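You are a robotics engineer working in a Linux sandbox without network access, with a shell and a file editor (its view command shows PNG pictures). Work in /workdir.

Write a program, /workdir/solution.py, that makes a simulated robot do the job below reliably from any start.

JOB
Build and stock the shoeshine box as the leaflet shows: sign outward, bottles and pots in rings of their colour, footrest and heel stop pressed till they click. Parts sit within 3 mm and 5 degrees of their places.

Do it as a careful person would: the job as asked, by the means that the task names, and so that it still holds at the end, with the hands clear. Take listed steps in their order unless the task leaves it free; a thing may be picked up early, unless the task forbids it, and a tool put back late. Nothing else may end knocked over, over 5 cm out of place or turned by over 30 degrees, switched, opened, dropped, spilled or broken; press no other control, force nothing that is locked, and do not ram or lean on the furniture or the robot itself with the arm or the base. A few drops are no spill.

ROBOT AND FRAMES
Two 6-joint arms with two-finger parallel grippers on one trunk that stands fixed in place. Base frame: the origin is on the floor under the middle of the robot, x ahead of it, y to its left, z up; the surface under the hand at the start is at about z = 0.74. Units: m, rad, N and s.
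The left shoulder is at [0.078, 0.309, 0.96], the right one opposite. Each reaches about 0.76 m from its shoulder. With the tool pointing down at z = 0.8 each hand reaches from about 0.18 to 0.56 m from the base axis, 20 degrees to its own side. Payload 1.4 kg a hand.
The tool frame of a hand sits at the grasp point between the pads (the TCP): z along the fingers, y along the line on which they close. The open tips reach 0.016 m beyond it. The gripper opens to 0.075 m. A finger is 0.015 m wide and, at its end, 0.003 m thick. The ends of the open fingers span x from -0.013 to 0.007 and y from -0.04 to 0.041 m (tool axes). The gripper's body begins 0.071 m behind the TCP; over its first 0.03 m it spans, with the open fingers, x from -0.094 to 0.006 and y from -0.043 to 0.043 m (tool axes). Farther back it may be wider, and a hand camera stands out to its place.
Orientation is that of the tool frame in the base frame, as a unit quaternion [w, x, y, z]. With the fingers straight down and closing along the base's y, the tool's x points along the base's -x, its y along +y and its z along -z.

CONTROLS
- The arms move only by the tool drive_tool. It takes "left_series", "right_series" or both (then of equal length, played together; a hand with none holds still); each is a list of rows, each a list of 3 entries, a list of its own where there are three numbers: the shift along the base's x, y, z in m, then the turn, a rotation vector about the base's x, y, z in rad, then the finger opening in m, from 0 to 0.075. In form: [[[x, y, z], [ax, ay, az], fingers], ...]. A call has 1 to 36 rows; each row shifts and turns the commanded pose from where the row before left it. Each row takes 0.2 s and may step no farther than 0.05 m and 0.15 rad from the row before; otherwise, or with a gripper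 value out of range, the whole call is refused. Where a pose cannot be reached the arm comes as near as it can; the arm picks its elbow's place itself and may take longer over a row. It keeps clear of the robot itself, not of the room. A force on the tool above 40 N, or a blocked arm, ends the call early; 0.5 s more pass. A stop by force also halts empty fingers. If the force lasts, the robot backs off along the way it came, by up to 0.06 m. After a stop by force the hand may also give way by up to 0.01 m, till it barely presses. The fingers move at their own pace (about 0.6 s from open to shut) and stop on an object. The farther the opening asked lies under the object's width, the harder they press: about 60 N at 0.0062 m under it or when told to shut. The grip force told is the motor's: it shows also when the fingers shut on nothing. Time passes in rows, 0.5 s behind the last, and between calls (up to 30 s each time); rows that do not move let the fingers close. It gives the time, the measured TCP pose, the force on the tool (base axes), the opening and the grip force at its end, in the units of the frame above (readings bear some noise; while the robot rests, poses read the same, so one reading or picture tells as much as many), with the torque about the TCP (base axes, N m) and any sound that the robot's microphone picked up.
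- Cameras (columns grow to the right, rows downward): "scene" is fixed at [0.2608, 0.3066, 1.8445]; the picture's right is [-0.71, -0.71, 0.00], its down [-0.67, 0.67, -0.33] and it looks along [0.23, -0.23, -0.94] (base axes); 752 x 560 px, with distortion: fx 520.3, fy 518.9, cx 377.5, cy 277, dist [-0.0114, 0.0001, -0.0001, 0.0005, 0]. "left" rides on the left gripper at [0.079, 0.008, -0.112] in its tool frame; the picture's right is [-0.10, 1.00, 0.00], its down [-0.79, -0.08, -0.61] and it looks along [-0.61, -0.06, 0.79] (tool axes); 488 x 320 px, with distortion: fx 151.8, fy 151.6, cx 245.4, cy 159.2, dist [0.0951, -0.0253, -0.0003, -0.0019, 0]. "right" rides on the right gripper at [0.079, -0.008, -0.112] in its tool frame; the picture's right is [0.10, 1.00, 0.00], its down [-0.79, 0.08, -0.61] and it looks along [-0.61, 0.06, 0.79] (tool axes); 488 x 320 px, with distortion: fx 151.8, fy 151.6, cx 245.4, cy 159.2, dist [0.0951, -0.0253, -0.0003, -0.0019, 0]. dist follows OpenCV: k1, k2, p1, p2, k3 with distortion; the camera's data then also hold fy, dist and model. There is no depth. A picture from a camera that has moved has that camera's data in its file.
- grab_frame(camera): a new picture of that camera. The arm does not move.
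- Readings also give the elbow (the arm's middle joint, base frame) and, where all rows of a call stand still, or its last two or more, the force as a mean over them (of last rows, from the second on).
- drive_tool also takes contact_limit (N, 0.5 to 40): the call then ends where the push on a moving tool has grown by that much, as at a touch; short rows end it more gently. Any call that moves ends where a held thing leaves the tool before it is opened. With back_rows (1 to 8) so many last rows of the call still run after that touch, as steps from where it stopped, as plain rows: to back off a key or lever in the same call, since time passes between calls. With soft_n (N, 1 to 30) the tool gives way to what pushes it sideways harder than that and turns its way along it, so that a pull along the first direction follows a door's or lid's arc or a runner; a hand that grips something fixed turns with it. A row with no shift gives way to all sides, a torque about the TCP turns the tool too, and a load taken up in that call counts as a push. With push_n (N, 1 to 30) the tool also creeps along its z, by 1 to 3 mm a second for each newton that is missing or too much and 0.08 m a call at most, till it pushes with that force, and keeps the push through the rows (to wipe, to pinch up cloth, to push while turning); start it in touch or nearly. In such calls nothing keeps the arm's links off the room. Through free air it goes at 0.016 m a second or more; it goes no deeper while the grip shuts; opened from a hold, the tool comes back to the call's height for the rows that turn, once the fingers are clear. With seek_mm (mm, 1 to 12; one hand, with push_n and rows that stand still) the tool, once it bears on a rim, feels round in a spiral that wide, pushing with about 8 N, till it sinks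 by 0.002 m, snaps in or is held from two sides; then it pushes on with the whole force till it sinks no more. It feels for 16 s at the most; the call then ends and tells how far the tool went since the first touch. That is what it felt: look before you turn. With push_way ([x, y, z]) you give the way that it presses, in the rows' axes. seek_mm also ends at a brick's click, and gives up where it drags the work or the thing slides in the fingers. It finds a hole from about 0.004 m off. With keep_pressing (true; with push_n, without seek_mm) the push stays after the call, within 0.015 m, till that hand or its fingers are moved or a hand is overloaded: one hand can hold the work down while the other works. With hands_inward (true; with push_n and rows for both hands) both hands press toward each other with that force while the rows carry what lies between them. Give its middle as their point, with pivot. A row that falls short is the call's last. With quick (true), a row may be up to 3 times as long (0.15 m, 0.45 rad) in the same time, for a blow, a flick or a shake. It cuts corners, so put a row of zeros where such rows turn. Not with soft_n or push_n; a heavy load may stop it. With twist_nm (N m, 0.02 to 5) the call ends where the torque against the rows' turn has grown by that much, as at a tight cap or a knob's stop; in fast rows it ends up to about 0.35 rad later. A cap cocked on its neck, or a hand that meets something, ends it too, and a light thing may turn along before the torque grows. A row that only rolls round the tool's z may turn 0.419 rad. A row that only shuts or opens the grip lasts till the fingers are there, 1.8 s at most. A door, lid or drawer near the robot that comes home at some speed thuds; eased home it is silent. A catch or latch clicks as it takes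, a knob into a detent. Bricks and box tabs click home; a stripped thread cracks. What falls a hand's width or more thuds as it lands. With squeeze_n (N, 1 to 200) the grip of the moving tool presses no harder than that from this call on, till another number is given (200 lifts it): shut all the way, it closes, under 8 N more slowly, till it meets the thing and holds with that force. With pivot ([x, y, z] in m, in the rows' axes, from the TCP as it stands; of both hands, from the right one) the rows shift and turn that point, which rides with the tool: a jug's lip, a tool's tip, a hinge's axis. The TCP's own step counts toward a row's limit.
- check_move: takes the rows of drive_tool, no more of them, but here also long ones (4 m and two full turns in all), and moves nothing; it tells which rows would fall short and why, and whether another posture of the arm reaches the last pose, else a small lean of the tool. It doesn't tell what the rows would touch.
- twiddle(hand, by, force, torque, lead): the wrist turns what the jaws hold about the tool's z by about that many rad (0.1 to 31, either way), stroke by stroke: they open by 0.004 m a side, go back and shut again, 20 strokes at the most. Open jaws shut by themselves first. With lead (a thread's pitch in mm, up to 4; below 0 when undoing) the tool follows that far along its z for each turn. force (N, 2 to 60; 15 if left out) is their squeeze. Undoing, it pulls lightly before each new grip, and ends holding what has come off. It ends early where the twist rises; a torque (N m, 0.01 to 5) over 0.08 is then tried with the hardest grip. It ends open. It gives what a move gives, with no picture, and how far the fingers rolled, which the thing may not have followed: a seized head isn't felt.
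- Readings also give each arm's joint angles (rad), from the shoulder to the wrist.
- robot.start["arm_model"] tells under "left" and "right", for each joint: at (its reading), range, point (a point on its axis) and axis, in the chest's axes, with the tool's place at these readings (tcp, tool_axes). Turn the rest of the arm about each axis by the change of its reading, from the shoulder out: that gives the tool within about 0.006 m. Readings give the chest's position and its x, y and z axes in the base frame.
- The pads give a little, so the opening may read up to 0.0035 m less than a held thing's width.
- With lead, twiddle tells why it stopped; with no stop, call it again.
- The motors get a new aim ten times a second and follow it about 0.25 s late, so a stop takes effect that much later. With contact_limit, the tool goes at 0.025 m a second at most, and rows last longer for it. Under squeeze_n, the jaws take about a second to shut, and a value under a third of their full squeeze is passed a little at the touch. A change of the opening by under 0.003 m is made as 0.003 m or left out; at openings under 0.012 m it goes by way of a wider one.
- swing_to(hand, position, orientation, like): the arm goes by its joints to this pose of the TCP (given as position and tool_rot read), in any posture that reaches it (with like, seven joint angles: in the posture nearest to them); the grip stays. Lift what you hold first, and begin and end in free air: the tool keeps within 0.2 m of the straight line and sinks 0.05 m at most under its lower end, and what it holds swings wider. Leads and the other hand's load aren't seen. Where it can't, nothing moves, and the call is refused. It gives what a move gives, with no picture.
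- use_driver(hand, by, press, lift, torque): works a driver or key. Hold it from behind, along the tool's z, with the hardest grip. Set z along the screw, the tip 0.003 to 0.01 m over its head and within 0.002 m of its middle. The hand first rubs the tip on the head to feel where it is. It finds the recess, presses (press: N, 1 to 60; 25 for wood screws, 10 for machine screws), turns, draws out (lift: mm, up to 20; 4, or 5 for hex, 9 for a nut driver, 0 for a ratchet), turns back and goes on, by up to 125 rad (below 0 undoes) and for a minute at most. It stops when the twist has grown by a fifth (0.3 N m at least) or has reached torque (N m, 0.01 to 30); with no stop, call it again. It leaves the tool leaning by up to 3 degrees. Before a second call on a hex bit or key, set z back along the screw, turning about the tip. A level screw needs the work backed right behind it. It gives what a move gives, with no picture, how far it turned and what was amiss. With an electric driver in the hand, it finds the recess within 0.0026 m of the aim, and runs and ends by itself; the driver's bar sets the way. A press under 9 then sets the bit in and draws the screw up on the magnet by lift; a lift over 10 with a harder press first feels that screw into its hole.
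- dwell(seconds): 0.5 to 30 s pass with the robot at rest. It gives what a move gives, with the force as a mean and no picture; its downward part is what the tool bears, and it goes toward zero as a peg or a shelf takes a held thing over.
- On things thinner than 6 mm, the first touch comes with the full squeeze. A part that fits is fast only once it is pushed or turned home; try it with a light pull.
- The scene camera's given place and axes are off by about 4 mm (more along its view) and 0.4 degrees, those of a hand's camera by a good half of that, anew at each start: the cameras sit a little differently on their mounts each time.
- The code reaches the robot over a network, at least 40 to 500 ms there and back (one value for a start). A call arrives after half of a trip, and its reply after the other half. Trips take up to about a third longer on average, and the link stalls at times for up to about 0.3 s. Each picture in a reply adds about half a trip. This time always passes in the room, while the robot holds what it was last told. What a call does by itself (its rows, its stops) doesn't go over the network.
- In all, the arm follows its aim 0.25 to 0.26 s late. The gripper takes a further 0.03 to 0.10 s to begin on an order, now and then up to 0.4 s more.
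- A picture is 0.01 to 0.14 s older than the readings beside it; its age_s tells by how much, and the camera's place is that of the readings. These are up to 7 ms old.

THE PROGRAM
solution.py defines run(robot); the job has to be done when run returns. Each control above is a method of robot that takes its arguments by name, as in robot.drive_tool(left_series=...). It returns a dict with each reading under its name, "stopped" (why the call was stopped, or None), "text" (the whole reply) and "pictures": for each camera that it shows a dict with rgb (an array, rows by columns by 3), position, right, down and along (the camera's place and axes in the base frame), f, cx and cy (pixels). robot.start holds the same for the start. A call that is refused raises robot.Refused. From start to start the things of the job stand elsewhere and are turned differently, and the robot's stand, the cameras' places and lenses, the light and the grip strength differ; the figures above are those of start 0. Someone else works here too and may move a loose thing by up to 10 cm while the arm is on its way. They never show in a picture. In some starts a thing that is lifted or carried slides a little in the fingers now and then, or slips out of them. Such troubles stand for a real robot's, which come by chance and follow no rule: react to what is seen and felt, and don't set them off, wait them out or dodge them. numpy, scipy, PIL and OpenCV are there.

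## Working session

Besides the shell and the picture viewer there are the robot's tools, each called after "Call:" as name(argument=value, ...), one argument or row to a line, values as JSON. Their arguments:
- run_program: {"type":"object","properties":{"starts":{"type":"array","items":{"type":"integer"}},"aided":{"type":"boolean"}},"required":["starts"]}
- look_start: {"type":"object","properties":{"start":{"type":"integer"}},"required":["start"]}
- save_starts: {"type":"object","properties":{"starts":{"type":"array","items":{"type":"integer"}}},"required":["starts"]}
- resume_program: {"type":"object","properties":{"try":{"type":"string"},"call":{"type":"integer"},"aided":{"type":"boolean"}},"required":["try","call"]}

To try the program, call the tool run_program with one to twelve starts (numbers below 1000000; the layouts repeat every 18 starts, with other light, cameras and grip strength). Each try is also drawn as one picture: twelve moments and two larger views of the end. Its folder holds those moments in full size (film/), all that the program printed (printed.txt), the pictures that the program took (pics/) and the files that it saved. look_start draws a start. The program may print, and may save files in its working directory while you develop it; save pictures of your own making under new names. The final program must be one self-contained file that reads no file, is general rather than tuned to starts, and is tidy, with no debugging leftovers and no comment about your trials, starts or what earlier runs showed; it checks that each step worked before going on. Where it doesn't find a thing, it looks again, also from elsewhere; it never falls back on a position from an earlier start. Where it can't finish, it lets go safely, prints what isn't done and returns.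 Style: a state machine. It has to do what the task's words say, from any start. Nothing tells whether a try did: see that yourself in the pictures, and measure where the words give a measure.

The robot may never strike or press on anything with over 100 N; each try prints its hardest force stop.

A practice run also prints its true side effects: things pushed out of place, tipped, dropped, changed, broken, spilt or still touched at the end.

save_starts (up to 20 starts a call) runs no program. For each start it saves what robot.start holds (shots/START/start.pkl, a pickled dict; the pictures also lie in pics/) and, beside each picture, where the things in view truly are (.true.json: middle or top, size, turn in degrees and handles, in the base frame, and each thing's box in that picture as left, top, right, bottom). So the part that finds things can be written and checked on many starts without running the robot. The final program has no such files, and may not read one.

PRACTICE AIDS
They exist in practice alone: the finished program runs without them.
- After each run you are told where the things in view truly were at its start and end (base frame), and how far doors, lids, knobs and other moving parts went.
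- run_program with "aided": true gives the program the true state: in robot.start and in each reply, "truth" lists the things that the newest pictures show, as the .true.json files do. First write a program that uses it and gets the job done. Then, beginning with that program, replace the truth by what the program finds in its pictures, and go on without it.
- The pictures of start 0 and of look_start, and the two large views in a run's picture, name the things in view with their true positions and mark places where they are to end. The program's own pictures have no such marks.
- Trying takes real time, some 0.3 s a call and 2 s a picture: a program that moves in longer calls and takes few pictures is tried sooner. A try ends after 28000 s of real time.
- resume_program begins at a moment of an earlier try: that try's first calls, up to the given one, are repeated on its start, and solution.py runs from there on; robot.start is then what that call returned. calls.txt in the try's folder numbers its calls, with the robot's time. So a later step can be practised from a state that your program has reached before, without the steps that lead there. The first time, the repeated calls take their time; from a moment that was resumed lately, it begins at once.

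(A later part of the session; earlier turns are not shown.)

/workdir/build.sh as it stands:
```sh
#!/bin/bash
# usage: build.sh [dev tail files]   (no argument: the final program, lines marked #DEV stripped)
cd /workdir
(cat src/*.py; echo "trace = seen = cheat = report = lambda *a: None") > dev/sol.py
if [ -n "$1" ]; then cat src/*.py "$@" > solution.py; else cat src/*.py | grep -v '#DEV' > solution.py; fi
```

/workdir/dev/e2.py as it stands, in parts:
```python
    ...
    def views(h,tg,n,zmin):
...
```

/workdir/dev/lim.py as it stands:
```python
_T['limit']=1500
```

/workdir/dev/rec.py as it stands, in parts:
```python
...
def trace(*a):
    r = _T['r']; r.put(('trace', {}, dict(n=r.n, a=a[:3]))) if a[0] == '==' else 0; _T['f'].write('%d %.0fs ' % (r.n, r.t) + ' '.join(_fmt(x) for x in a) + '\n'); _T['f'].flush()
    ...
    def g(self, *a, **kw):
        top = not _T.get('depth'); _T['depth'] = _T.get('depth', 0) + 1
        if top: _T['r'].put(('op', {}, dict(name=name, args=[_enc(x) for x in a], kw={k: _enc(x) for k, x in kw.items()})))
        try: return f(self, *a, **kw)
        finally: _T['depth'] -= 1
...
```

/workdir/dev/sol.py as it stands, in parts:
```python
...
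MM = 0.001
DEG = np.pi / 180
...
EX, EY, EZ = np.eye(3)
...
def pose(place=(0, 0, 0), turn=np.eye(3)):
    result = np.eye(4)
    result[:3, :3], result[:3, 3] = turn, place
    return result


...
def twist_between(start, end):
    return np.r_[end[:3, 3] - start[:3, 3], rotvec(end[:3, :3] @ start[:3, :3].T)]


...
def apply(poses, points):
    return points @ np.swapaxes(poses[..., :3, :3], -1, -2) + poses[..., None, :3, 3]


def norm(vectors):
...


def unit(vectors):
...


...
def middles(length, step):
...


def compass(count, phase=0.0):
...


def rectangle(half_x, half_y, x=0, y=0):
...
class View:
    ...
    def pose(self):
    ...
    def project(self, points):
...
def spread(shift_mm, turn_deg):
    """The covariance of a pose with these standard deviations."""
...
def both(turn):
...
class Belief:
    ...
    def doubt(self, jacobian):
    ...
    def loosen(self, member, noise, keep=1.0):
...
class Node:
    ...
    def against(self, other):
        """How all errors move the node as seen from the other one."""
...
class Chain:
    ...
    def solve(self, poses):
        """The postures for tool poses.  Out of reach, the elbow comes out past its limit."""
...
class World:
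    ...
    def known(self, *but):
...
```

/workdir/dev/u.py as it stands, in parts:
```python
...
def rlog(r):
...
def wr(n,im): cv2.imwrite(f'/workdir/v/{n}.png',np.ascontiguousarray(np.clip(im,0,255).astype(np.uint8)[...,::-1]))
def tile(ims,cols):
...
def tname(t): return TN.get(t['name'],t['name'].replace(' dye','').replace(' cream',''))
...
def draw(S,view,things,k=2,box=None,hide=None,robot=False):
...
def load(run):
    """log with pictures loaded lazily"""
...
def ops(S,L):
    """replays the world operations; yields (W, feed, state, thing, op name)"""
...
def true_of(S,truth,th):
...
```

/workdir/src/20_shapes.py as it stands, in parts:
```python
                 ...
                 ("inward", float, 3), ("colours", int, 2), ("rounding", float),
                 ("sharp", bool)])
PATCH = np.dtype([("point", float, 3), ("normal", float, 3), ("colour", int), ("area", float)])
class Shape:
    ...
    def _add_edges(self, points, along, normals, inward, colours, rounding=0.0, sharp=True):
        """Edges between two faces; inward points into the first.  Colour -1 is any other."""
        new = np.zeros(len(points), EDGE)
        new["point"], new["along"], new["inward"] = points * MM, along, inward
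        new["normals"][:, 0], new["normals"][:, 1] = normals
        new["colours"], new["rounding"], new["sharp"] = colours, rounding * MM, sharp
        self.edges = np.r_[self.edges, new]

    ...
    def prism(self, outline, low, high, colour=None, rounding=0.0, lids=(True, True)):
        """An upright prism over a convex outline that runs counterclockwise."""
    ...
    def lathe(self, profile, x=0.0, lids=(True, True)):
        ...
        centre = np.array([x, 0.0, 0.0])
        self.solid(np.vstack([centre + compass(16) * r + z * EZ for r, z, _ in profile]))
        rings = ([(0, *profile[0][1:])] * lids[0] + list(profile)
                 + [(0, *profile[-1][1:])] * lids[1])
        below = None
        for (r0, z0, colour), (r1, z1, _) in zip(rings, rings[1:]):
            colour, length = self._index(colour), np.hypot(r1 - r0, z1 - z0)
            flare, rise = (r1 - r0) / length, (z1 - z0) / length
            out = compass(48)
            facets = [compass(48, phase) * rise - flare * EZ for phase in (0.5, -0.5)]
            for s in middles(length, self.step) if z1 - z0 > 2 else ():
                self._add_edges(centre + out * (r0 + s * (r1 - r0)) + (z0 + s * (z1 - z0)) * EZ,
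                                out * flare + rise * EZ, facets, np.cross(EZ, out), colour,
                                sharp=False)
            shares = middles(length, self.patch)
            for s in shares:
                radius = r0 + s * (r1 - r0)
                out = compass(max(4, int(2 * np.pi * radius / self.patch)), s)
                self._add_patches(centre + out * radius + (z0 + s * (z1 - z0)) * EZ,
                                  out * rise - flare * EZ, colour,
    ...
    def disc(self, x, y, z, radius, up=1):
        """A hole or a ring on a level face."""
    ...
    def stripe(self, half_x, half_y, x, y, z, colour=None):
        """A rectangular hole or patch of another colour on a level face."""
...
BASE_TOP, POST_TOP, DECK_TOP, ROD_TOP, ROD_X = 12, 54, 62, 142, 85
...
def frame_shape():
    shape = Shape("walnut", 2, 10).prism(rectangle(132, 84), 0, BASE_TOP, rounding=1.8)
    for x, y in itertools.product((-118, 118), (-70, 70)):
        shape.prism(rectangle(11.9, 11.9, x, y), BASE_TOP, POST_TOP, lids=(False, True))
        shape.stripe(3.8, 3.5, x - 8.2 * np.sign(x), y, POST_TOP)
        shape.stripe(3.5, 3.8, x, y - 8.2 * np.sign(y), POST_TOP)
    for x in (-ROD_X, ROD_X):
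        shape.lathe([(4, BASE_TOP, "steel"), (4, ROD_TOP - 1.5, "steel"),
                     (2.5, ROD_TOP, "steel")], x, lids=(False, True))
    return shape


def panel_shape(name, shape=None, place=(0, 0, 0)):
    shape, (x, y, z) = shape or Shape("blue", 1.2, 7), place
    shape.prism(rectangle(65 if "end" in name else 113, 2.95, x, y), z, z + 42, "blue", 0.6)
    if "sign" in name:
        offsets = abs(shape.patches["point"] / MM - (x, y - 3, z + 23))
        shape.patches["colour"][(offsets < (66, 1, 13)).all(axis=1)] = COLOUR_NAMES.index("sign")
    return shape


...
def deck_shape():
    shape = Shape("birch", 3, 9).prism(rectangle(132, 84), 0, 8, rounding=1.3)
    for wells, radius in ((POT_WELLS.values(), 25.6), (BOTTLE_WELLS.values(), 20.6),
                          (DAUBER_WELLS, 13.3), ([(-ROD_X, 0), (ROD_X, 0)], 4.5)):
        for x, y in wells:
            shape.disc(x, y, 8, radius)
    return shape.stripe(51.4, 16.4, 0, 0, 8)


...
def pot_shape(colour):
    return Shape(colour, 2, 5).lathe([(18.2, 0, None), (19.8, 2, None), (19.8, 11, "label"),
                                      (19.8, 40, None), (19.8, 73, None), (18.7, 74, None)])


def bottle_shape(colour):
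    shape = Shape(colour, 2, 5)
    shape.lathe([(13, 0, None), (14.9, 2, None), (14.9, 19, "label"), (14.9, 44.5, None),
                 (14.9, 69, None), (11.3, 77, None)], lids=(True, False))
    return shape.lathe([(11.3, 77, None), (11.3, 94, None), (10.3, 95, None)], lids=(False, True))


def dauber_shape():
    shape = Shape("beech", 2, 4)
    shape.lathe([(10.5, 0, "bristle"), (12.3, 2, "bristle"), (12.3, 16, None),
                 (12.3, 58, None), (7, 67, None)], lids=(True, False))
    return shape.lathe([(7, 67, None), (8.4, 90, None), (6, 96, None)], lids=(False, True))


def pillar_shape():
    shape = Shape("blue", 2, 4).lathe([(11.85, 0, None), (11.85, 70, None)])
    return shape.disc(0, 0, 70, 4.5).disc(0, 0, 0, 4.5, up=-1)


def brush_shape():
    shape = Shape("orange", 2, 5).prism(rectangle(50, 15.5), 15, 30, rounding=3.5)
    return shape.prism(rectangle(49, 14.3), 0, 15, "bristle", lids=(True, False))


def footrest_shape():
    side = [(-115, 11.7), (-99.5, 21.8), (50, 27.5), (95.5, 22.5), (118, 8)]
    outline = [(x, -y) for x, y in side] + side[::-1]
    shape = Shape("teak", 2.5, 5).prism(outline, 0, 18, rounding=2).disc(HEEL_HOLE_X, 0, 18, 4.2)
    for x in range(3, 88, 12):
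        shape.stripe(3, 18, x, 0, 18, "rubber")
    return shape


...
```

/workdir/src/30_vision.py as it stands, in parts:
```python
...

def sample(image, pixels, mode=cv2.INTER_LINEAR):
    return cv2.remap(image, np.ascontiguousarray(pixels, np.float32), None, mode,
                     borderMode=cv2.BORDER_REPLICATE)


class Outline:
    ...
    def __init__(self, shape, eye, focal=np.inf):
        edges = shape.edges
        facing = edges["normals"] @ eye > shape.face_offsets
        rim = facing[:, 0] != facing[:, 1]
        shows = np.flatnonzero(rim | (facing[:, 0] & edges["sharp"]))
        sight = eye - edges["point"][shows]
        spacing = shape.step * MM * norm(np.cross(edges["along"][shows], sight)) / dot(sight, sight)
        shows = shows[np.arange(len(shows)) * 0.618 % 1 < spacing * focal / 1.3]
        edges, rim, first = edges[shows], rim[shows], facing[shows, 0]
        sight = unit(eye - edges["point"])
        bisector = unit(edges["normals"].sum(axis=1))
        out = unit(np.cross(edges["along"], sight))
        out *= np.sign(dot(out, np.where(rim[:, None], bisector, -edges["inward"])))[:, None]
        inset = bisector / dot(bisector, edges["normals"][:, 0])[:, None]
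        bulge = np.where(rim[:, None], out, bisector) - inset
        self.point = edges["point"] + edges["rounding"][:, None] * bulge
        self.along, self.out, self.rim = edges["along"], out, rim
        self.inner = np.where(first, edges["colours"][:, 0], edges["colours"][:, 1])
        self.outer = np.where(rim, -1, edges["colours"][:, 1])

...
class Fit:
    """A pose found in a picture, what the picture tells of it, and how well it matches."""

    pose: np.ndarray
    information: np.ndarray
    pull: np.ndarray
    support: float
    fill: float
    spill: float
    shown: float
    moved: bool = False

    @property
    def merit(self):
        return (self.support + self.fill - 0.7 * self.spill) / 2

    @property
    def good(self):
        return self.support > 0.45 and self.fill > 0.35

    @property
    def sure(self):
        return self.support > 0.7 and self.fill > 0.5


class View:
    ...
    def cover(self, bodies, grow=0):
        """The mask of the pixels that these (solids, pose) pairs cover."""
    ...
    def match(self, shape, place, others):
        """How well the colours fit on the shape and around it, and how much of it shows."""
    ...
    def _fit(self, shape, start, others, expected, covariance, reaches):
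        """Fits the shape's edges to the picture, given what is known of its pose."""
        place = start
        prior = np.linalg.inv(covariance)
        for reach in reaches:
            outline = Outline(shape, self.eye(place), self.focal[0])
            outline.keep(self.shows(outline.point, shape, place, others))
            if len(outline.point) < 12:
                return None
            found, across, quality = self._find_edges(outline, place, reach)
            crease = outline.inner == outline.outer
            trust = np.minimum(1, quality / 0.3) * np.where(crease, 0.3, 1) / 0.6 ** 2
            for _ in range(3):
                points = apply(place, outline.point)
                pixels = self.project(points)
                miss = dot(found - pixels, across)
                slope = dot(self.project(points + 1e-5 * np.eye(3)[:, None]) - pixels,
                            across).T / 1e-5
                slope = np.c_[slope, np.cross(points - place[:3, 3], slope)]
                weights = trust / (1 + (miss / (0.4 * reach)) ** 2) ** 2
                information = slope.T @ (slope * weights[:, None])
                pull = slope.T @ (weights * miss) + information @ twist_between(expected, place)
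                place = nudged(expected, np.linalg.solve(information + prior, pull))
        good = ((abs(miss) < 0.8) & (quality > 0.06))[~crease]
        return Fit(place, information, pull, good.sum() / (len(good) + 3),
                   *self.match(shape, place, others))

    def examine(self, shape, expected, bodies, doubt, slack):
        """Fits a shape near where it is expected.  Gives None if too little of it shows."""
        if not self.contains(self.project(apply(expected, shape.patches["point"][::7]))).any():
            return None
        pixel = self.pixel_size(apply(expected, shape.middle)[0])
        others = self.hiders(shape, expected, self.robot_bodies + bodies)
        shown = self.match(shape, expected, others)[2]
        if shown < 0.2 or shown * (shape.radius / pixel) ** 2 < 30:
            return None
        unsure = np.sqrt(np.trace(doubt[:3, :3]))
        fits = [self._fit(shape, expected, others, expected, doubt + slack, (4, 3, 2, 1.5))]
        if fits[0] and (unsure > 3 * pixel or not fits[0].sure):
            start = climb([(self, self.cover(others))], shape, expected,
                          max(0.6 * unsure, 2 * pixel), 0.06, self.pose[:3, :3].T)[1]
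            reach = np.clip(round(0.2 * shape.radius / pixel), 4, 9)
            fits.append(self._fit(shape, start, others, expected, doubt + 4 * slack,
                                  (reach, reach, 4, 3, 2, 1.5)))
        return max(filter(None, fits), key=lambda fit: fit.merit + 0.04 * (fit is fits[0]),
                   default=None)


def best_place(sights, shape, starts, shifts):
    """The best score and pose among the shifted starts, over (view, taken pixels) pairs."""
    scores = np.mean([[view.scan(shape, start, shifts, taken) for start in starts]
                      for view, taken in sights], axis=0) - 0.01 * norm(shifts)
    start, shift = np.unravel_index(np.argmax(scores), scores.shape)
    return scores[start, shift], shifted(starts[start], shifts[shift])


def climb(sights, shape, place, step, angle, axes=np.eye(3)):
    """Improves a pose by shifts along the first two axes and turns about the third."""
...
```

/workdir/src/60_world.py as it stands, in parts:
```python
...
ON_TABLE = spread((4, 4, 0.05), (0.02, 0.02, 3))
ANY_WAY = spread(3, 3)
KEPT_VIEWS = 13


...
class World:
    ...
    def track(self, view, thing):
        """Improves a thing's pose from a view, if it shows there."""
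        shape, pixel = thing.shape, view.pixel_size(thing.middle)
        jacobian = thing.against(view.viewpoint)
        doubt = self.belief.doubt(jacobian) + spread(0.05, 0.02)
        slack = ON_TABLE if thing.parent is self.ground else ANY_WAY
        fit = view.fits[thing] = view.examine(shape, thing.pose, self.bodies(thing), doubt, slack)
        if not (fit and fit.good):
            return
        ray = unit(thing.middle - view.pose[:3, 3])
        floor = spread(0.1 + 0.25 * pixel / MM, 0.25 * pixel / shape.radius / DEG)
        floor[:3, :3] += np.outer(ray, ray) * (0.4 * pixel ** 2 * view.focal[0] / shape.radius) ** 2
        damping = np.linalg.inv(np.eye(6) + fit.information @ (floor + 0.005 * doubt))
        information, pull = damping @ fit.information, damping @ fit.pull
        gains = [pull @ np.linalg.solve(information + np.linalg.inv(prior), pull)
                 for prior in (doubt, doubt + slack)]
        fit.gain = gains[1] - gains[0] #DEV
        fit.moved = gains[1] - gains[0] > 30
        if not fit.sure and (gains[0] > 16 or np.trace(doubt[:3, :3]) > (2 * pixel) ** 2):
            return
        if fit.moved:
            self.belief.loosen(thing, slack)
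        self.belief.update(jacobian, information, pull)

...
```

```bash
cd /workdir && python3 - <<'E'
s=open('src/20_shapes.py').read()
def rep(a,b):
    global s
    assert a in s,a
    s=s.replace(a,b)
rep("0, BASE_TOP, rounding=1)","0, BASE_TOP, rounding=1.8)")
rep("rectangle(12, 12, x, y)","rectangle(11.9, 11.9, x, y)")
rep("stripe(3.8, 3.6,","stripe(3.8, 3.5,"); rep("stripe(3.6, 3.8,","stripe(3.5, 3.8,")
rep('''    shape.prism(rectangle(65 if "end" in name else 113, 3, x, y), z, z + 42, "blue")''','''    shape.prism(rectangle(65 if "end" in name else 113, 2.95, x, y), z, z + 42, "blue", 0.6)''')
rep("prism(rectangle(132, 84), 0, 8)","prism(rectangle(132, 84), 0, 8, rounding=1.3)")
rep("25.8)","25.6)"); rep("20.8)","20.6)"); rep("0)], 4.6))","0)], 4.5))")
rep('''            shape.disc(x, y, 8, radius)
    return shape''','''            shape.disc(x, y, 8, radius)
    return shape.stripe(51.4, 16.4, 0, 0, 8)''')
rep('''[(17.5, 0, None), (19.8, 2, None), (19.8, 10, "label"),''','''[(18.2, 0, None), (19.8, 2, None), (19.8, 11, "label"),''')
rep("(19.8, 72.5, None), (18.5, 74, None)","(19.8, 73, None), (18.7, 74, None)")
rep('''[(13, 0, None), (15, 2, None), (15, 17, "label"), (15, 44, None),
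                 (15, 69, None),''','''[(13, 0, None), (14.9, 2, None), (14.9, 19, "label"), (14.9, 44.5, None),
                 (14.9, 69, None),''')
rep('''(12.4, 2, "bristle"), (12.4, 15, None),
                 (12.4, 59, None), (7, 68, None)]''','''(12.3, 2, "bristle"), (12.3, 16, None),
                 (12.3, 58, None), (7, 67, None)]''')
rep("[(7, 68, None), (8, 88, None), (6, 96, None)]","[(7, 67, None), (8.4, 90, None), (6, 96, None)]")
rep("[(12, 0, None), (12, 70, None)]","[(11.85, 0, None), (11.85, 70, None)]")
rep("rectangle(48, 13.5)","rectangle(49, 14.3)")
rep("[(-115, 12), (-98, 22), (50, 28), (95, 23), (118, 8)]","[(-115, 11.7), (-99.5, 21.8), (50, 27.5), (95.5, 22.5), (118, 8)]")
rep("rounding=2.5).disc(HEEL","rounding=2).disc(HEEL")
open('src/20_shapes.py','w').write(s)
E
./build.sh dev/rec.py dev/lim.py; cd dev; cat > ev.py <<'E'
# replays world ops; prints the error of held part relative to its guide during ALIGN (frame axes, mm) and gains
from u import *; import sol as S, collections
G={s.name:s.guide for s in S.STEPS}
last=int(sys.argv[1])
for run in sys.argv[2:]:
    L=load(run); E=collections.defaultdict(list); GA=collections.defaultdict(list); lv=None; t0=time.time(); MV=collections.Counter()
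    for W,r,st,th,op in ops(S,L):
        if r.n>last: break
        if not W.views or W.views[-1] is lv: continue
        v=lv=W.views[-1]
        for t,f in v.fits.items():
            if f and f.moved: MV[t.name]+=1
        if st=='ALIGN':
            t=W.things[th]; g=W.things[G[th]]; a,b=true_of(S,r.truth,t),true_of(S,r.truth,g); f=v.fits.get(t)
            if f and hasattr(f,'gain'): GA[th].append(f.gain)
            if a and b:
                F=W.things['frame'].pose[:3,:3]; yaw=lambda P: np.degrees(np.arctan2(P[1,0],P[0,0]))
                dy=((yaw(t.pose)-yaw(g.pose)-a['yaw']+b['yaw']+90)%180-90)*(t.kind.folds<24)
                E[th].append(np.r_[(t.middle-g.middle-a['centre']+b['centre'])@F*1e3,dy,np.degrees(np.arccos(min(1,t.pose[2,2])))-a['tilt']])
    print('##',run,'%.0fs'%(time.time()-t0),dict(MV))
    for k,e in E.items(): print(f'{k:13s}',len(e),'mean',np.mean(e,0).round(1),'sd',np.std(e,0).round(1)[:3],'gain',np.percentile(GA[k] or [0],[50,90]).round(0))
E
export OMP_NUM_THREADS=1 OPENBLAS_NUM_THREADS=1; (python3 ev.py 999 017_start9 > /tmp/a.txt &  python3 ev.py 240 017_start0 017_start1 017_start3 > /tmp/b.txt; wait); cat /tmp/a.txt /tmp/b.txt
```

```text
## 017_start9 70s {'long panel': 3, 'rack': 3, 'black bottle': 2, 'white bottle': 1, 'dauber 1': 1, 'dauber 2': 9, 'brush': 1}
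sign panel    6 mean [-1.5 -0.5 -0.3  0.3 -0.4] sd [0.4 0.2 0.1] gain [ 6. 10.]
long panel    6 mean [ 0.9 -0.8 -1.2  0.7  0.3] sd [0.7 0.4 0.8] gain [19. 35.]
end panel 1   6 mean [-1.3 -0.4 -0.2  0.3 -0.3] sd [0.2 0.3 0.6] gain [4. 7.]
end panel 2   5 mean [-0.4 -2.  -0.5 -0.3 -0.3] sd [0.4 0.3 0.3] gain [1. 3.]
deck          8 mean [ 0.5 -0.8 -0.1  0.1 -0.2] sd [0.4 0.3 0.4] gain [1. 2.]
red pot       5 mean [ 0.9  0.3 -0.   0.   0.1] sd [0.3 0.3 0.1] gain [0. 1.]
black pot     14 mean [0.4 0.9 0.2 0.  0.1] sd [0.4 0.3 0.2] gain [0. 1.]
brown pot     14 mean [ 0.5 -1.   0.3  0.  -0.4] sd [0.6 0.3 0.3] gain [1. 2.]
brown bottle  6 mean [-1.5  1.1 -0.1  0.  -0.6] sd [0.3 0.2 0.2] gain [0. 1.]
black bottle  6 mean [-1.2 -0.9 -1.3  0.  -0.6] sd [0.3 0.3 0.6] gain [ 6. 43.]
white bottle  6 mean [-0.4 -0.4  0.5  0.  -0.2] sd [0.2 0.3 0.2] gain [1. 1.]
dauber 1      6 mean [-0.9 -1.1 -0.2  0.   0.2] sd [0.4 0.2 0.3] gain [1. 1.]
dauber 2      6 mean [-0.3 -2.4  0.2  0.   0.4] sd [0.4 0.4 0.3] gain [0. 2.]
brush         6 mean [ 2.1 -0.2 -0.3  0.2  0.7] sd [0.4 0.2 0.3] gain [ 1. 29.]
pillar 2      6 mean [-1.1 -4.   0.   0.   0.6] sd [0.1 0.1 0.2] gain [0. 0.]
## 017_start0 53s {'long panel': 65, 'brush': 1}
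sign panel    7 mean [ 0.4 -0.3 -0.3  0.7 -0.3] sd [0.2 0.2 0.3] gain [11. 19.]
long panel    96 mean [ 3.9 -1.9  0.3  0.4 -0.6] sd [1.  0.6 1.6] gain [ 45. 107.]
## 017_start1 45s {'long panel': 6, 'sign panel': 2}
sign panel    11 mean [-0.5  0.1 -2.  -0.7  1. ] sd [0.3 0.3 0.8] gain [ 8. 10.]
long panel    54 mean [18.1 -3.2  3.2 -0.1  5.1] sd [5.9 1.6 1.9] gain [ 2. 47.]
end panel 1   3 mean [-0.7  1.1 -0.7 -0.7 -0.8] sd [0.2 0.1 0.2] gain [1. 3.]
end panel 2   10 mean [ 0.6 -0.2  0.2 -0.4 -0.3] sd [0.3 0.2 0.3] gain [ 2. 13.]
## 017_start3 54s {'sign panel': 27, 'long panel': 36, 'end panel 2': 8}
sign panel    19 mean [ 1.   0.3 -1.7  0.8  0.6] sd [0.4 0.3 0.3] gain [ 5. 10.]
long panel    30 mean [ 0.7  0.3 -3.   0.9 -0.1] sd [0.8 0.8 2.5] gain [55. 61.]
end panel 1   18 mean [-0.1 -0.7 -1.   0.5  0.1] sd [0.3 0.3 0.4] gain [4. 9.]
end panel 2   17 mean [ 2.   5.3 -0.7 -0.5  0.4] sd [2.  3.6 0.8] gain [ 11. 123.]
```

```bash
cd /workdir/dev; cat > rv.py <<'E'
# rv.py run thing first last k [n...]: replays, prints the thing's fits and errors, draws calls n
from u import *; import sol as S
run,name,first,last,k=sys.argv[1],sys.argv[2],int(sys.argv[3]),int(sys.argv[4]),float(sys.argv[5]); show=list(map(int,sys.argv[6:])); L=load(run); lv=None; ims=[]
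for W,r,st,th,op in ops(S,L):
    if r.n>last: break
    if not W.views or W.views[-1] is lv: continue
    v=lv=W.views[-1]; t=W.things[name]; g=W.things['frame']
    if r.n<first: continue
    a,b=true_of(S,r.truth,t),true_of(S,r.truth,g); f=v.fits.get(t); fg=v.fits.get(g)
    side=min(W.arms,key=lambda a:S.norm(a.camera.pose[:3,3]-v.pose[:3,3])).side[0]
    print(r.n,side,st[:5],f and 'sup %.2f fill %.2f sh %.2f gain %.0f'%(f.support,f.fill,f.shown,getattr(f,'gain',-1)),a and b and ((t.middle-g.middle-a['centre']+b['centre'])@g.pose[:3,:3]*1e3).round(1),
      (np.sqrt(np.diag(S.both(g.pose[:3,:3].T)@W.belief.doubt(t.against(g))@S.both(g.pose[:3,:3])))[:3]*1e3).round(1),'inhand',(t.local[:3,3]*1e3).round(1) if t.parent in W.arms else '',fg and 'fr %.2f'%fg.support)
    if r.n in show:
        px=v.project(S.apply(t.pose,t.shape.corners)); box=(*np.clip(px.min(0)-25,0,v.size),*np.clip(px.max(0)+25,0,v.size))
        ims.append(draw(S,v,W.known(),k,box,W))
if ims: w=max(i.shape[1] for i in ims); M=tile(ims,max(1,min(len(ims),1500//w))); wr('ov',M); print(M.shape)
E
export OMP_NUM_THREADS=1 OPENBLAS_NUM_THREADS=1; python3 rv.py 017_start1 "long panel" 58 90 3 62 64 73 > /tmp/a.txt & python3 rv.py 017_start0 "long panel" 56 82 3 > /tmp/b.txt; wait; cat /tmp/a.txt /tmp/b.txt
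```

```text
59 l RELEA None [-0.2  3.9 -0.4] [0.7 0.6 0.5] inhand  fr 0.87
63 l APPRO sup 0.96 fill 0.86 sh 1.00 gain 1 [-0.2  3.9 -0.5] [0.6 0.5 0.5] inhand  None
65 l GRASP sup 0.92 fill 0.70 sh 0.81 gain 1 [-0.2  3.9 -0.5] [0.6 0.5 0.5] inhand  None
67 l GRASP sup 0.91 fill 0.70 sh 0.78 gain 0 [-0.2  3.9 -0.6] [0.6 0.5 0.5] inhand  None
69 l GRASP sup 0.95 fill 0.82 sh 0.45 gain 0 [-0.2  4.6 -0.6] [0.9 0.7 0.6] inhand [-41.8  -0.6  35.7] None
72 l ALIGN sup 0.94 fill 0.76 sh 0.48 gain 6 [ 0.7  0.4 -1.4] [0.6 0.4 0.8] inhand [-41.8  -0.3  36.1] fr 0.82
74 r ALIGN sup 0.80 fill 0.77 sh 0.85 gain 47 [-0.3 -0.1  0.7] [1.2 1.1 1. ] inhand [-41.1   0.6  34.2] None
76 l ALIGN sup 0.50 fill 0.13 sh 0.46 gain -1 [-0.2 -0.2  0.1] [1.2 1.2 1.1] inhand [-41.1   0.7  34.2] fr 0.83
77 r ALIGN sup 0.94 fill 0.82 sh 0.81 gain 12 [-0.8  2.9 -1.9] [0.9 0.8 0.7] inhand [-40.6   3.1  36.4] None
79 l ALIGN sup 0.97 fill 0.73 sh 0.49 gain 48 [ 0.5 -0.1 -6. ] [0.7 0.5 2.4] inhand [-41.1  -0.3  40.8] fr 0.83
80 r ALIGN sup 0.71 fill 0.70 sh 0.88 gain 357 [17.9 -2.1  2. ] [1.1 1.  0.9] inhand [-58.6   0.3  32.8] None
82 l ALIGN sup 0.86 fill 0.29 sh 0.47 gain -1 [17.9 -2.1  2. ] [1.1 1.  1. ] inhand [-58.6   0.3  32.9] fr 0.79
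83 r ALIGN sup 0.65 fill 0.72 sh 0.87 gain 2 [18.6 -3.1  2.9] [0.8 0.8 0.7] inhand [-59.5  -0.5  32. ] None
85 l ALIGN sup 0.80 fill 0.27 sh 0.46 gain -1 [18.4 -2.8  3. ] [0.9 0.8 0.7] inhand [-59.5  -0.5  32. ] fr 0.81
86 r ALIGN sup 0.66 fill 0.73 sh 0.87 gain 1 [18.8 -3.2  3.3] [0.7 0.7 0.6] inhand [-59.9  -0.8  31.7] None
88 l ALIGN sup 0.82 fill 0.27 sh 0.46 gain -1 [18.8 -3.1  3.5] [0.8 0.7 0.6] inhand [-59.9  -0.8  31.7] fr 0.79
89 r ALIGN sup 0.64 fill 0.71 sh 0.88 gain 3 [19.5 -3.4  3.8] [0.7 0.6 0.6] inhand [-60.5  -1.1  31.4] None
58 l APPRO sup 0.95 fill 0.86 sh 1.00 gain 2 [-3.3 -3.6 -0.2] [0.6 0.6 0.5] inhand  None
60 l GRASP sup 0.95 fill 0.82 sh 1.00 gain 1 [-3.4 -3.5 -0.2] [0.6 0.5 0.5] inhand  None
62 l GRASP sup 0.95 fill 0.83 sh 1.00 gain 2 [-3.4 -3.5 -0.2] [0.6 0.5 0.5] inhand  None
64 l GRASP sup 0.95 fill 0.80 sh 1.00 gain 0 [-3.3 -3.4 -0.3] [0.6 0.5 0.5] inhand  None
67 l GRASP sup 0.93 fill 0.78 sh 0.56 gain 1 [-3.7 -2.8 -0.3] [1.  0.7 0.6] inhand [-28.3  -0.1  48.6] None
70 l ALIGN sup 0.90 fill 0.78 sh 0.60 gain 5 [ 0.2 -1.  -1.7] [0.7 0.4 0.7] inhand [-27.8  -0.5  48.1] fr 0.81
72 r ALIGN sup 0.93 fill 0.85 sh 0.80 gain 34 [-0.3 -0.3 -0. ] [1.1 1.1 0.8] inhand [-27.4   1.2  46.2] fr 0.87
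74 l ALIGN sup 0.92 fill 0.75 sh 0.57 gain 72 [ 4.  -1.2 -4.3] [1.3 0.6 2.4] inhand [-30.5  -1.6  52. ] fr 0.85
75 r ALIGN sup 0.86 fill 0.81 sh 0.76 gain 111 [ 4.  -0.2  0.5] [1.  1.1 0.9] inhand [-31.5   0.8  47.2] fr 0.88
77 l ALIGN sup 0.88 fill 0.75 sh 0.58 gain 119 [ 4.2 -2.  -5. ] [1.2 0.6 2.3] inhand [-31.   -1.8  52.7] fr 0.82
78 r ALIGN sup 0.86 fill 0.79 sh 0.79 gain 123 [ 4.4 -1.8  1.1] [1.  1.1 0.9] inhand [-32.6  -0.   46.8] fr 0.90
80 l ALIGN sup 0.55 fill 0.44 sh 0.63 gain 34 [ 4.9 -1.2  0.2] [1.1 1.1 0.9] inhand [-32.6  -0.   46.9] fr 0.82
81 r ALIGN sup 0.91 fill 0.84 sh 0.78 gain 0 [ 4.6 -2.1  0.3] [0.8 0.8 0.7] inhand [-32.4   0.1  46.8] fr 0.89
```

```bash
cd /workdir/dev; export OMP_NUM_THREADS=1 OPENBLAS_NUM_THREADS=1; cat > tr.py <<'E'
# true pose of a part relative to the frame over calls
from u import *
run,name,a,b=sys.argv[1],sys.argv[2],int(sys.argv[3]),int(sys.argv[4]); F=None; last=None
for n,kw,rep in rlog(run):
    for t in rep.get('truth',[]):
        if t['name']=='box frame': F=t
    if n=='grab_frame' and a<=rep['n']<=b:
        for t in rep.get('truth',[]):
            if tname(t)==name:
                y=np.radians(F['yaw']); d=(np.array(t['centre'])-F['centre'])*1e3; d=np.array([d[0]*np.cos(y)+d[1]*np.sin(y),-d[0]*np.sin(y)+d[1]*np.cos(y)])
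                s=f"{d.round(1)} z {((np.array(t['foot_top_z'])-.74)*1e3).round()} yaw {t['yaw']-F['yaw']} tilt {t['tilt']} F{F['centre'][:2]}"
                if s!=last and (len(sys.argv)<6 or abs(d[0]-float(sys.argv[5]))<40): print(rep['n'],s); last=s
E
python3 tr.py 017_start3 "sign panel" 50 90; echo; python3 tr.py 017_start3 "end panel" 236 256 118; echo;  python3 tr.py 017_start9 dauber 440 452 92; python3 ov.py 017_start3 2 "raw:sign panel" 67 70 73
```

```text
51 [ -3.4 -68.9] z [54. 96.] yaw -1.0 tilt 2 F[0.441, 0.057]
54 [ -1.4 -68. ] z [ 58. 102.] yaw -1.0 tilt 3 F[0.441, 0.057]
57 [  1.6 -70.1] z [ 56. 104.] yaw -1.0 tilt 2 F[0.441, 0.057]
60 [  0.6 -69.1] z [ 57. 105.] yaw -1.0 tilt 2 F[0.441, 0.057]
66 [ -1.5 -71. ] z [49. 96.] yaw -1.0 tilt 1 F[0.441, 0.057]
70 [ -0.4 -70. ] z [12. 95.] yaw -1.0 tilt 11 F[0.441, 0.057]

237 [117.1  -0.1] z [ 58. 101.] yaw -90.0 tilt 1 F[0.441, 0.057]
240 [119.   -1.2] z [ 57. 100.] yaw -90.0 tilt 1 F[0.441, 0.057]
243 [118.1  -0.1] z [ 58. 100.] yaw -90.0 tilt 1 F[0.441, 0.057]
246 [118.   -1.1] z [ 58. 100.] yaw -90.0 tilt 1 F[0.441, 0.057]
249 [117.   -2.1] z [47. 90.] yaw -90.0 tilt 1 F[0.441, 0.057]
254 [115.1   2. ] z [ 63. 106.] yaw -89.0 tilt 6 F[0.439, 0.058]

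441 [ 54.9 -44.6] z [ 11. 111.] yaw -161.0 tilt 7 F[0.454, 0.083]
441 [ 93.5 -48. ] z [ 70. 167.] yaw 47.0 tilt 2 F[0.454, 0.083]
443 [ 55.  -45.6] z [ 11. 111.] yaw -161.0 tilt 7 F[0.454, 0.083]
443 [ 91.3 -46.2] z [ 52. 149.] yaw 47.0 tilt 1 F[0.454, 0.083]
446 [ 55.1 -46.6] z [ 11. 111.] yaw -161.0 tilt 8 F[0.454, 0.083]
446 [ 96.8 -49.6] z [ 46. 144.] yaw 48.0 tilt 4 F[0.454, 0.083]
449 [ 55.1 -46.6] z [ 11. 111.] yaw -161.0 tilt 8 F[0.454, 0.083]
449 [ 94.4 -46.8] z [ 12. 109.] yaw 42.0 tilt 2 F[0.454, 0.083]
452 [ 55.1 -46.6] z [ 11. 111.] yaw -161.0 tilt 8 F[0.454, 0.083]
452 [ 94.4 -46.8] z [ 12. 109.] yaw 42.0 tilt 2 F[0.454, 0.083]
(500, 960, 3)
```

View /workdir/v/ov.png

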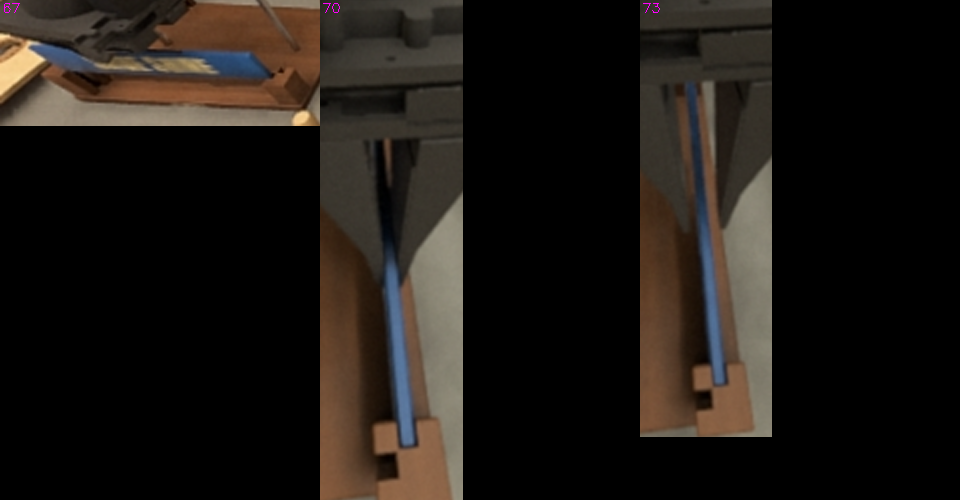

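```bash
cd /workdir && python3 - <<'E'
def edit(f,*pairs):
    s=open(f).read()
    for a,b in pairs:
        assert a in s,a
        s=s.replace(a,b)
    open(f,'w').write(s)
open('dev/ed.py','w').write('''def edit(f,*pairs):
    f='/workdir/'+f; s=open(f).read()
    for a,b in pairs:
        assert s.count(a)==1,(s.count(a),a)
        s=s.replace(a,b)
    open(f,'w').write(s)
def between(f,a,b,new):
    """replaces from the start of a up to (not including) b"""
    f='/workdir/'+f; s=open(f).read(); i=s.index(a); j=s.index(b,i+1) if b else len(s); open(f,'w').write(s[:i]+new+s[j:])
''')
import sys; sys.path.insert(0,'dev'); from ed import *
edit('src/20_shapes.py',
('("sharp", bool)])','("sharp", bool), ("stretch", int)])'),
('''        self.edges = np.r_[self.edges, new]''','''        quarter = (new["along"][:, :2] > 0) @ (1, 2)
        new["stretch"] = self.edges["stretch"].max(initial=0) + 1 + quarter
        self.edges = np.r_[self.edges, new]'''),
('''            out = compass(48)
            facets = [compass(48, phase) * rise - flare * EZ for phase in (0.5, -0.5)]
            for s in middles(length, self.step) if z1 - z0 > 2 else ():
                self._add_edges(''','''            if z1 - z0 > 2:
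                s = np.repeat(middles(length, self.step), 48)[:, None]
                out, *facets = (np.resize(compass(48, phase), (len(s), 3))
                                for phase in (0, 0.5, -0.5))
                facets = [facet * rise - flare * EZ for facet in facets]
                self._add_edges('''))
edit('src/30_vision.py',
('''self.along, self.out, self.rim = edges["along"], out, rim''','''self.along, self.stretch, self.out, self.rim = edges["along"], edges["stretch"], out, rim'''),
('''            for _ in range(3):
                points = apply(place, outline.point)''','''            share = 1 / (1 + EDGE_BIAS ** 2 * np.bincount(outline.stretch, trust))[outline.stretch]
            for _ in range(3):
                points = apply(place, outline.point)'''),
("weights = trust / (1 + (miss","weights = trust * share / (1 + (miss"),
("np.where(crease, 0.3, 1) / 0.6 ** 2","np.where(crease, 0.3, 1) / EDGE_NOISE ** 2"),
('''def sample(image''','''# In pixels: the error of one point on an edge, and the error that a stretch of edge shares.
EDGE_NOISE, EDGE_BIAS = 0.6, 0.2


def sample(image'''),
('''        good = ((abs(miss) < 0.8) & (quality > 0.06))[~crease]
        return Fit(place, information, pull, good.sum() / (len(good) + 3),
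                   *self.match(shape, place, others))''','''        votes = ~crease / np.sqrt(1 + 0.1 * np.bincount(outline.stretch))[outline.stretch]
        support = votes @ ((abs(miss) < 0.8) & (quality > 0.06)) / (votes.sum() + 2)
        return Fit(place, information, pull, support, *self.match(shape, place, others))'''))
between('src/30_vision.py',"        unsure = np.sqrt(np.trace(doubt","\n\ndef best_place",'''        unsure = np.sqrt(np.trace(doubt[:3, :3]))
        fits = [self._fit(shape, expected, others, expected, 4 * doubt, (4, 3, 2, 1.5))]
        if fits[0] and fits[0].support < 0.9:
            fits.append(self._fit(shape, expected, others, expected, doubt + slack,
                                  (5, 4, 3, 2, 1.5)))
        if fits[-1] and (unsure > 3 * pixel or not fits[-1].sure):
            start = climb([(self, self.cover(others))], shape, expected,
                          max(0.6 * unsure, 2 * pixel), 0.06, self.pose[:3, :3].T)[1]
            reach = np.clip(round(0.2 * shape.radius / pixel), 4, 9)
            fits.append(self._fit(shape, start, others, expected, doubt + 4 * slack,
                                  (reach, reach, 4, 3, 2, 1.5)))

        def worth(fit):
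            twist = twist_between(expected, fit.pose)
            return (fit.merit + 0.03 * (fit is fits[0])
                    - 0.015 * np.sqrt(twist @ np.linalg.solve(doubt + slack, twist)))

        return max(filter(None, fits), key=worth, default=None)
''')
edit('src/60_world.py',
('''        slack = ON_TABLE if thing.parent is self.ground else ANY_WAY
''','''        axes = both(thing.parent.pose[:3, :3])
        slack = axes @ thing.slack @ axes.T
'''),
("self.belief.loosen(thing, slack)","self.belief.loosen(thing, thing.slack)"),
('''ANY_WAY = spread(3, 3)''','''IN_HAND = spread((3, 0.2, 3), (1.5, 4, 1.5))
ANY_WAY = spread(3, 3)'''),
('''    @property
    def middle(self):
        return apply(self.pose, self.shape.middle)[0]''','''    @property
    def middle(self):
        return apply(self.pose, self.shape.middle)[0]

    @property
    def slack(self):
        """How the thing may move on its parent if something pushes it."""
        return {Ground: ON_TABLE, Arm: IN_HAND, Thing: ANY_WAY}[type(self.parent)]'''),
("gains[1] - gains[0] > 30","gains[1] - gains[0] > MOVED"),
("KEPT_VIEWS = 13","KEPT_VIEWS = 13\nMOVED = 20"),
('''        ray = unit(thing.middle - view.pose[:3, 3])
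        floor = spread(0.1 + 0.25 * pixel / MM, 0.25 * pixel / shape.radius / DEG)
        floor[:3, :3] += np.outer(ray, ray) * (0.4 * pixel ** 2 * view.focal[0] / shape.radius) ** 2
''','''        ray = unit(thing.middle - view.pose[:3, 3])
        floor = spread(0.1 + FL[0] * pixel / MM, FL[1] * pixel / shape.radius / DEG)
        floor[:3, :3] += np.outer(ray, ray) * (FL[2] * pixel ** 2 * view.focal[0] / shape.radius) ** 2
'''),("MOVED = 20","MOVED = 20\nFL = [0.15, 0.15, 0.3]"))
E
./build.sh dev/rec.py dev/lim.py; cd dev; export OMP_NUM_THREADS=1 OPENBLAS_NUM_THREADS=1; (python3 ev.py 999 017_start9 > /tmp/a.txt; python3 ev.py 130 017_start0 >> /tmp/a.txt) &  python3 ev.py 240 017_start1 017_start3 > /tmp/b.txt; wait; cat /tmp/a.txt /tmp/b.txt
```

```text
## 017_start9 92s {'dauber 1': 3, 'dauber 2': 1}
sign panel    6 mean [-1.7 -0.6 -0.1  0.4 -0.2] sd [0.4 0.1 0.2] gain [0. 1.]
long panel    6 mean [ 0.4 -0.8 -0.7  0.7  0. ] sd [0.5 0.3 0.4] gain [2. 5.]
end panel 1   6 mean [-1.1  0.1 -0.2  0.3 -0.2] sd [0.2 0.1 0.4] gain [0. 1.]
end panel 2   5 mean [-0.7 -2.2 -0.1 -0.1 -0.4] sd [0.4 0.2 0.2] gain [1. 4.]
deck          8 mean [ 0.3 -0.7 -0.2  0.1 -0.3] sd [0.4 0.3 0.3] gain [1. 2.]
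red pot       5 mean [0.8 0.3 0.1 0.  0.2] sd [0.3 0.2 0.2] gain [0. 1.]
black pot     14 mean [0.5 0.9 0.1 0.  0. ] sd [0.4 0.3 0.2] gain [0. 0.]
brown pot     14 mean [ 0.5 -1.   0.3  0.  -0.4] sd [0.4 0.3 0.3] gain [0. 1.]
brown bottle  6 mean [-1.5  1.2 -0.2  0.  -0.5] sd [0.3 0.2 0.2] gain [0. 1.]
black bottle  6 mean [-1.1 -0.2 -0.7  0.  -1. ] sd [0.3 0.2 0.3] gain [0. 1.]
white bottle  6 mean [-0.5 -0.3  0.4  0.  -0.3] sd [0.2 0.3 0.2] gain [0. 0.]
dauber 1      6 mean [-0.9 -1.2 -0.5  0.  -0.2] sd [0.3 0.2 0.3] gain [0. 1.]
dauber 2      6 mean [ 0.2 -2.1 -0.6  0.  -0.1] sd [0.4 0.4 0.3] gain [0. 0.]
brush         6 mean [ 2.1 -0.1 -1.   0.3 -0.1] sd [0.3 0.4 0.3] gain [0. 2.]
pillar 2      6 mean [-1.2 -3.4 -0.2  0.   0.2] sd [0.1 0.2 0.2] gain [0. 0.]
## 017_start0 46s {'brush': 1, 'sign panel': 1}
sign panel    7 mean [ 0.4 -0.7 -0.1  0.7 -0.6] sd [0.2 0.2 0.2] gain [1. 4.]
long panel    32 mean [-1.2  0.4 -0.4  0.4 -0.1] sd [0.4 0.3 0.3] gain [1. 1.]
## 017_start1 59s {'long panel': 3, 'sign panel': 1, 'end panel 2': 1}
sign panel    11 mean [-1.   0.3 -1.2 -0.3 -0.3] sd [0.2 0.2 0.5] gain [0. 1.]
long panel    54 mean [ 0.3  1.3 -1.   0.2 -0.3] sd [0.3 0.4 0.5] gain [2. 4.]
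end panel 1   3 mean [-0.8  0.6 -0.4 -0.5 -0.1] sd [0.2 0.1 0.2] gain [0. 0.]
end panel 2   10 mean [ 0.5 -0.5 -0.2 -0.5 -0.3] sd [0.2 0.3 0.2] gain [1. 4.]
## 017_start3 73s {'long panel': 5, 'sign panel': 8, 'end panel 2': 1}
sign panel    19 mean [ 0.9  0.2 -1.1  0.9  0.5] sd [0.3 0.3 0.2] gain [0. 1.]
long panel    30 mean [ 0.1  0.4 -0.4  0.8  0.5] sd [0.3 0.3 0.5] gain [3. 6.]
end panel 1   18 mean [ 0.1 -0.7 -0.5  0.8 -0.1] sd [0.3 0.3 0.6] gain [1. 2.]
end panel 2   17 mean [ 3.1  0.9  0.6 -2.  -0.2] sd [0.3 0.4 1. ] gain [ 2. 12.]
```

```bash
cd /workdir/dev; export OMP_NUM_THREADS=1 OPENBLAS_NUM_THREADS=1; awk '$1>=515 && $1<=537' ../runs/017_start9/trace.txt | grep -E "align|enter|seat|check" | grep -v == | cut -c1-150; python3 tr.py 017_start9 pillar 515 537 85; python3 rv.py 017_start9 "pillar 2" 508 530 4 514 528
```

```text
520 853s align off [0.1 -1.8 -4.5] [0.24 -0.23 -0.24] sd[0.74 0.89 0.68] fit 0.95 err[4.7 -1.7 0.5] tilt 0
522 856s align off [0.40 0.51 1.47] [0.68 0.27 -0.98] sd[0.65 0.77 0.59] fit 0.95 err[4.1 -1.7 0.5] tilt 1
524 858s align off [0.0 -0.2 -4.4] [0.31 0.65 -1.11] sd[0.61 0.74 0.58] fit 0.95 err[4.2 -1.2 0.4] tilt 1
526 860s align off [0.0 0.4 -2.0] [0.48 0.53 -0.94] sd[0.57 0.68 0.54] fit 0.96 err[4.3 -1.8 -0.1] tilt 1
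528 862s align off [0.0 0.4 -2.0] [0.44 0.47 -1.01] sd[0.54 0.64 0.52] fit 0.95 err[4.4 -1.7 -0.0] tilt 1
532 867s entered 11.18 sd[0.52 0.60 0.51] fit 0.95 err[3.1 -1.0 -0.2] tilt 1
533 870s seat height 1.18
534 870s seated 0.71 sd[0.46 0.54 0.37] fit 0.90 err[2.8 -0.4 0.7] tilt 1
537 874s check [-1.9 -0.5 -0.2] [0.36 -0.22 0.00] sd[0.61 0.72 0.67] fit 0.94 err[3.4 -0.2 0.2] tilt 0
520 [88.3  2.8] z [150. 220.] yaw -124.0 tilt 0 F[0.454, 0.083]
522 [86.3  2.5] z [144. 214.] yaw -124.0 tilt 1 F[0.454, 0.083]
524 [86.3  2.5] z [150. 221.] yaw -124.0 tilt 1 F[0.454, 0.083]
526 [86.3  2.5] z [147. 218.] yaw -124.0 tilt 1 F[0.454, 0.083]
532 [85.6  0.4] z [130. 201.] yaw -124.0 tilt 1 F[0.454, 0.083]
534 [85.7 -0.6] z [ 62. 132.] yaw -125.0 tilt 1 F[0.454, 0.083]
537 [85.7 -0.6] z [ 62. 132.] yaw -125.0 tilt 0 F[0.454, 0.083]
509 r APPRO sup 0.97 fill 0.88 sh 1.00 gain 1 [-5.   5.6 -0.5] [0.2 0.2 0.2] inhand  None
511 r GRASP sup 0.96 fill 0.75 sh 1.00 gain 3 [-5.   5.6 -0.5] [0.2 0.2 0.2] inhand  None
513 r GRASP sup 0.96 fill 0.75 sh 1.00 gain 1 [-5.   5.6 -0.5] [0.2 0.2 0.2] inhand  None
515 r GRASP sup 0.96 fill 0.75 sh 1.00 gain 0 [-5.   5.6 -0.5] [0.2 0.2 0.2] inhand  None
518 r GRASP sup 0.96 fill 0.71 sh 1.00 gain 0 [-5.2  6.4 -0.5] [0.8 1.  0.4] inhand [43.   0.4 38.7] None
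520 r ALIGN sup 0.95 fill 0.62 sh 1.00 gain 0 [-1.2 -3.7 -0.2] [0.8 0.6 0.6] inhand [43.   0.4 38.7] None
522 r ALIGN sup 0.97 fill 0.60 sh 1.00 gain 0 [-1.2 -3.1  0.1] [0.7 0.5 0.5] inhand [43.   0.4 38.7] None
524 r ALIGN sup 0.95 fill 0.61 sh 1.00 gain 0 [-0.9 -3.5 -0.1] [0.7 0.5 0.5] inhand [43.   0.4 38.7] None
526 r ALIGN sup 0.96 fill 0.62 sh 1.00 gain 0 [-1.3 -3.4 -0.5] [0.6 0.4 0.5] inhand [43.   0.4 38.7] None
528 r ALIGN sup 0.96 fill 0.61 sh 1.00 gain 0 [-1.2 -3.4 -0.4] [0.6 0.4 0.4] inhand [43.   0.4 38.7] None
530 r ALIGN sup 0.96 fill 0.61 sh 1.00 gain 0 [-1.3 -3.3 -0.3] [0.6 0.4 0.4] inhand [43.   0.4 38.7] None
(533, 325, 3)
```

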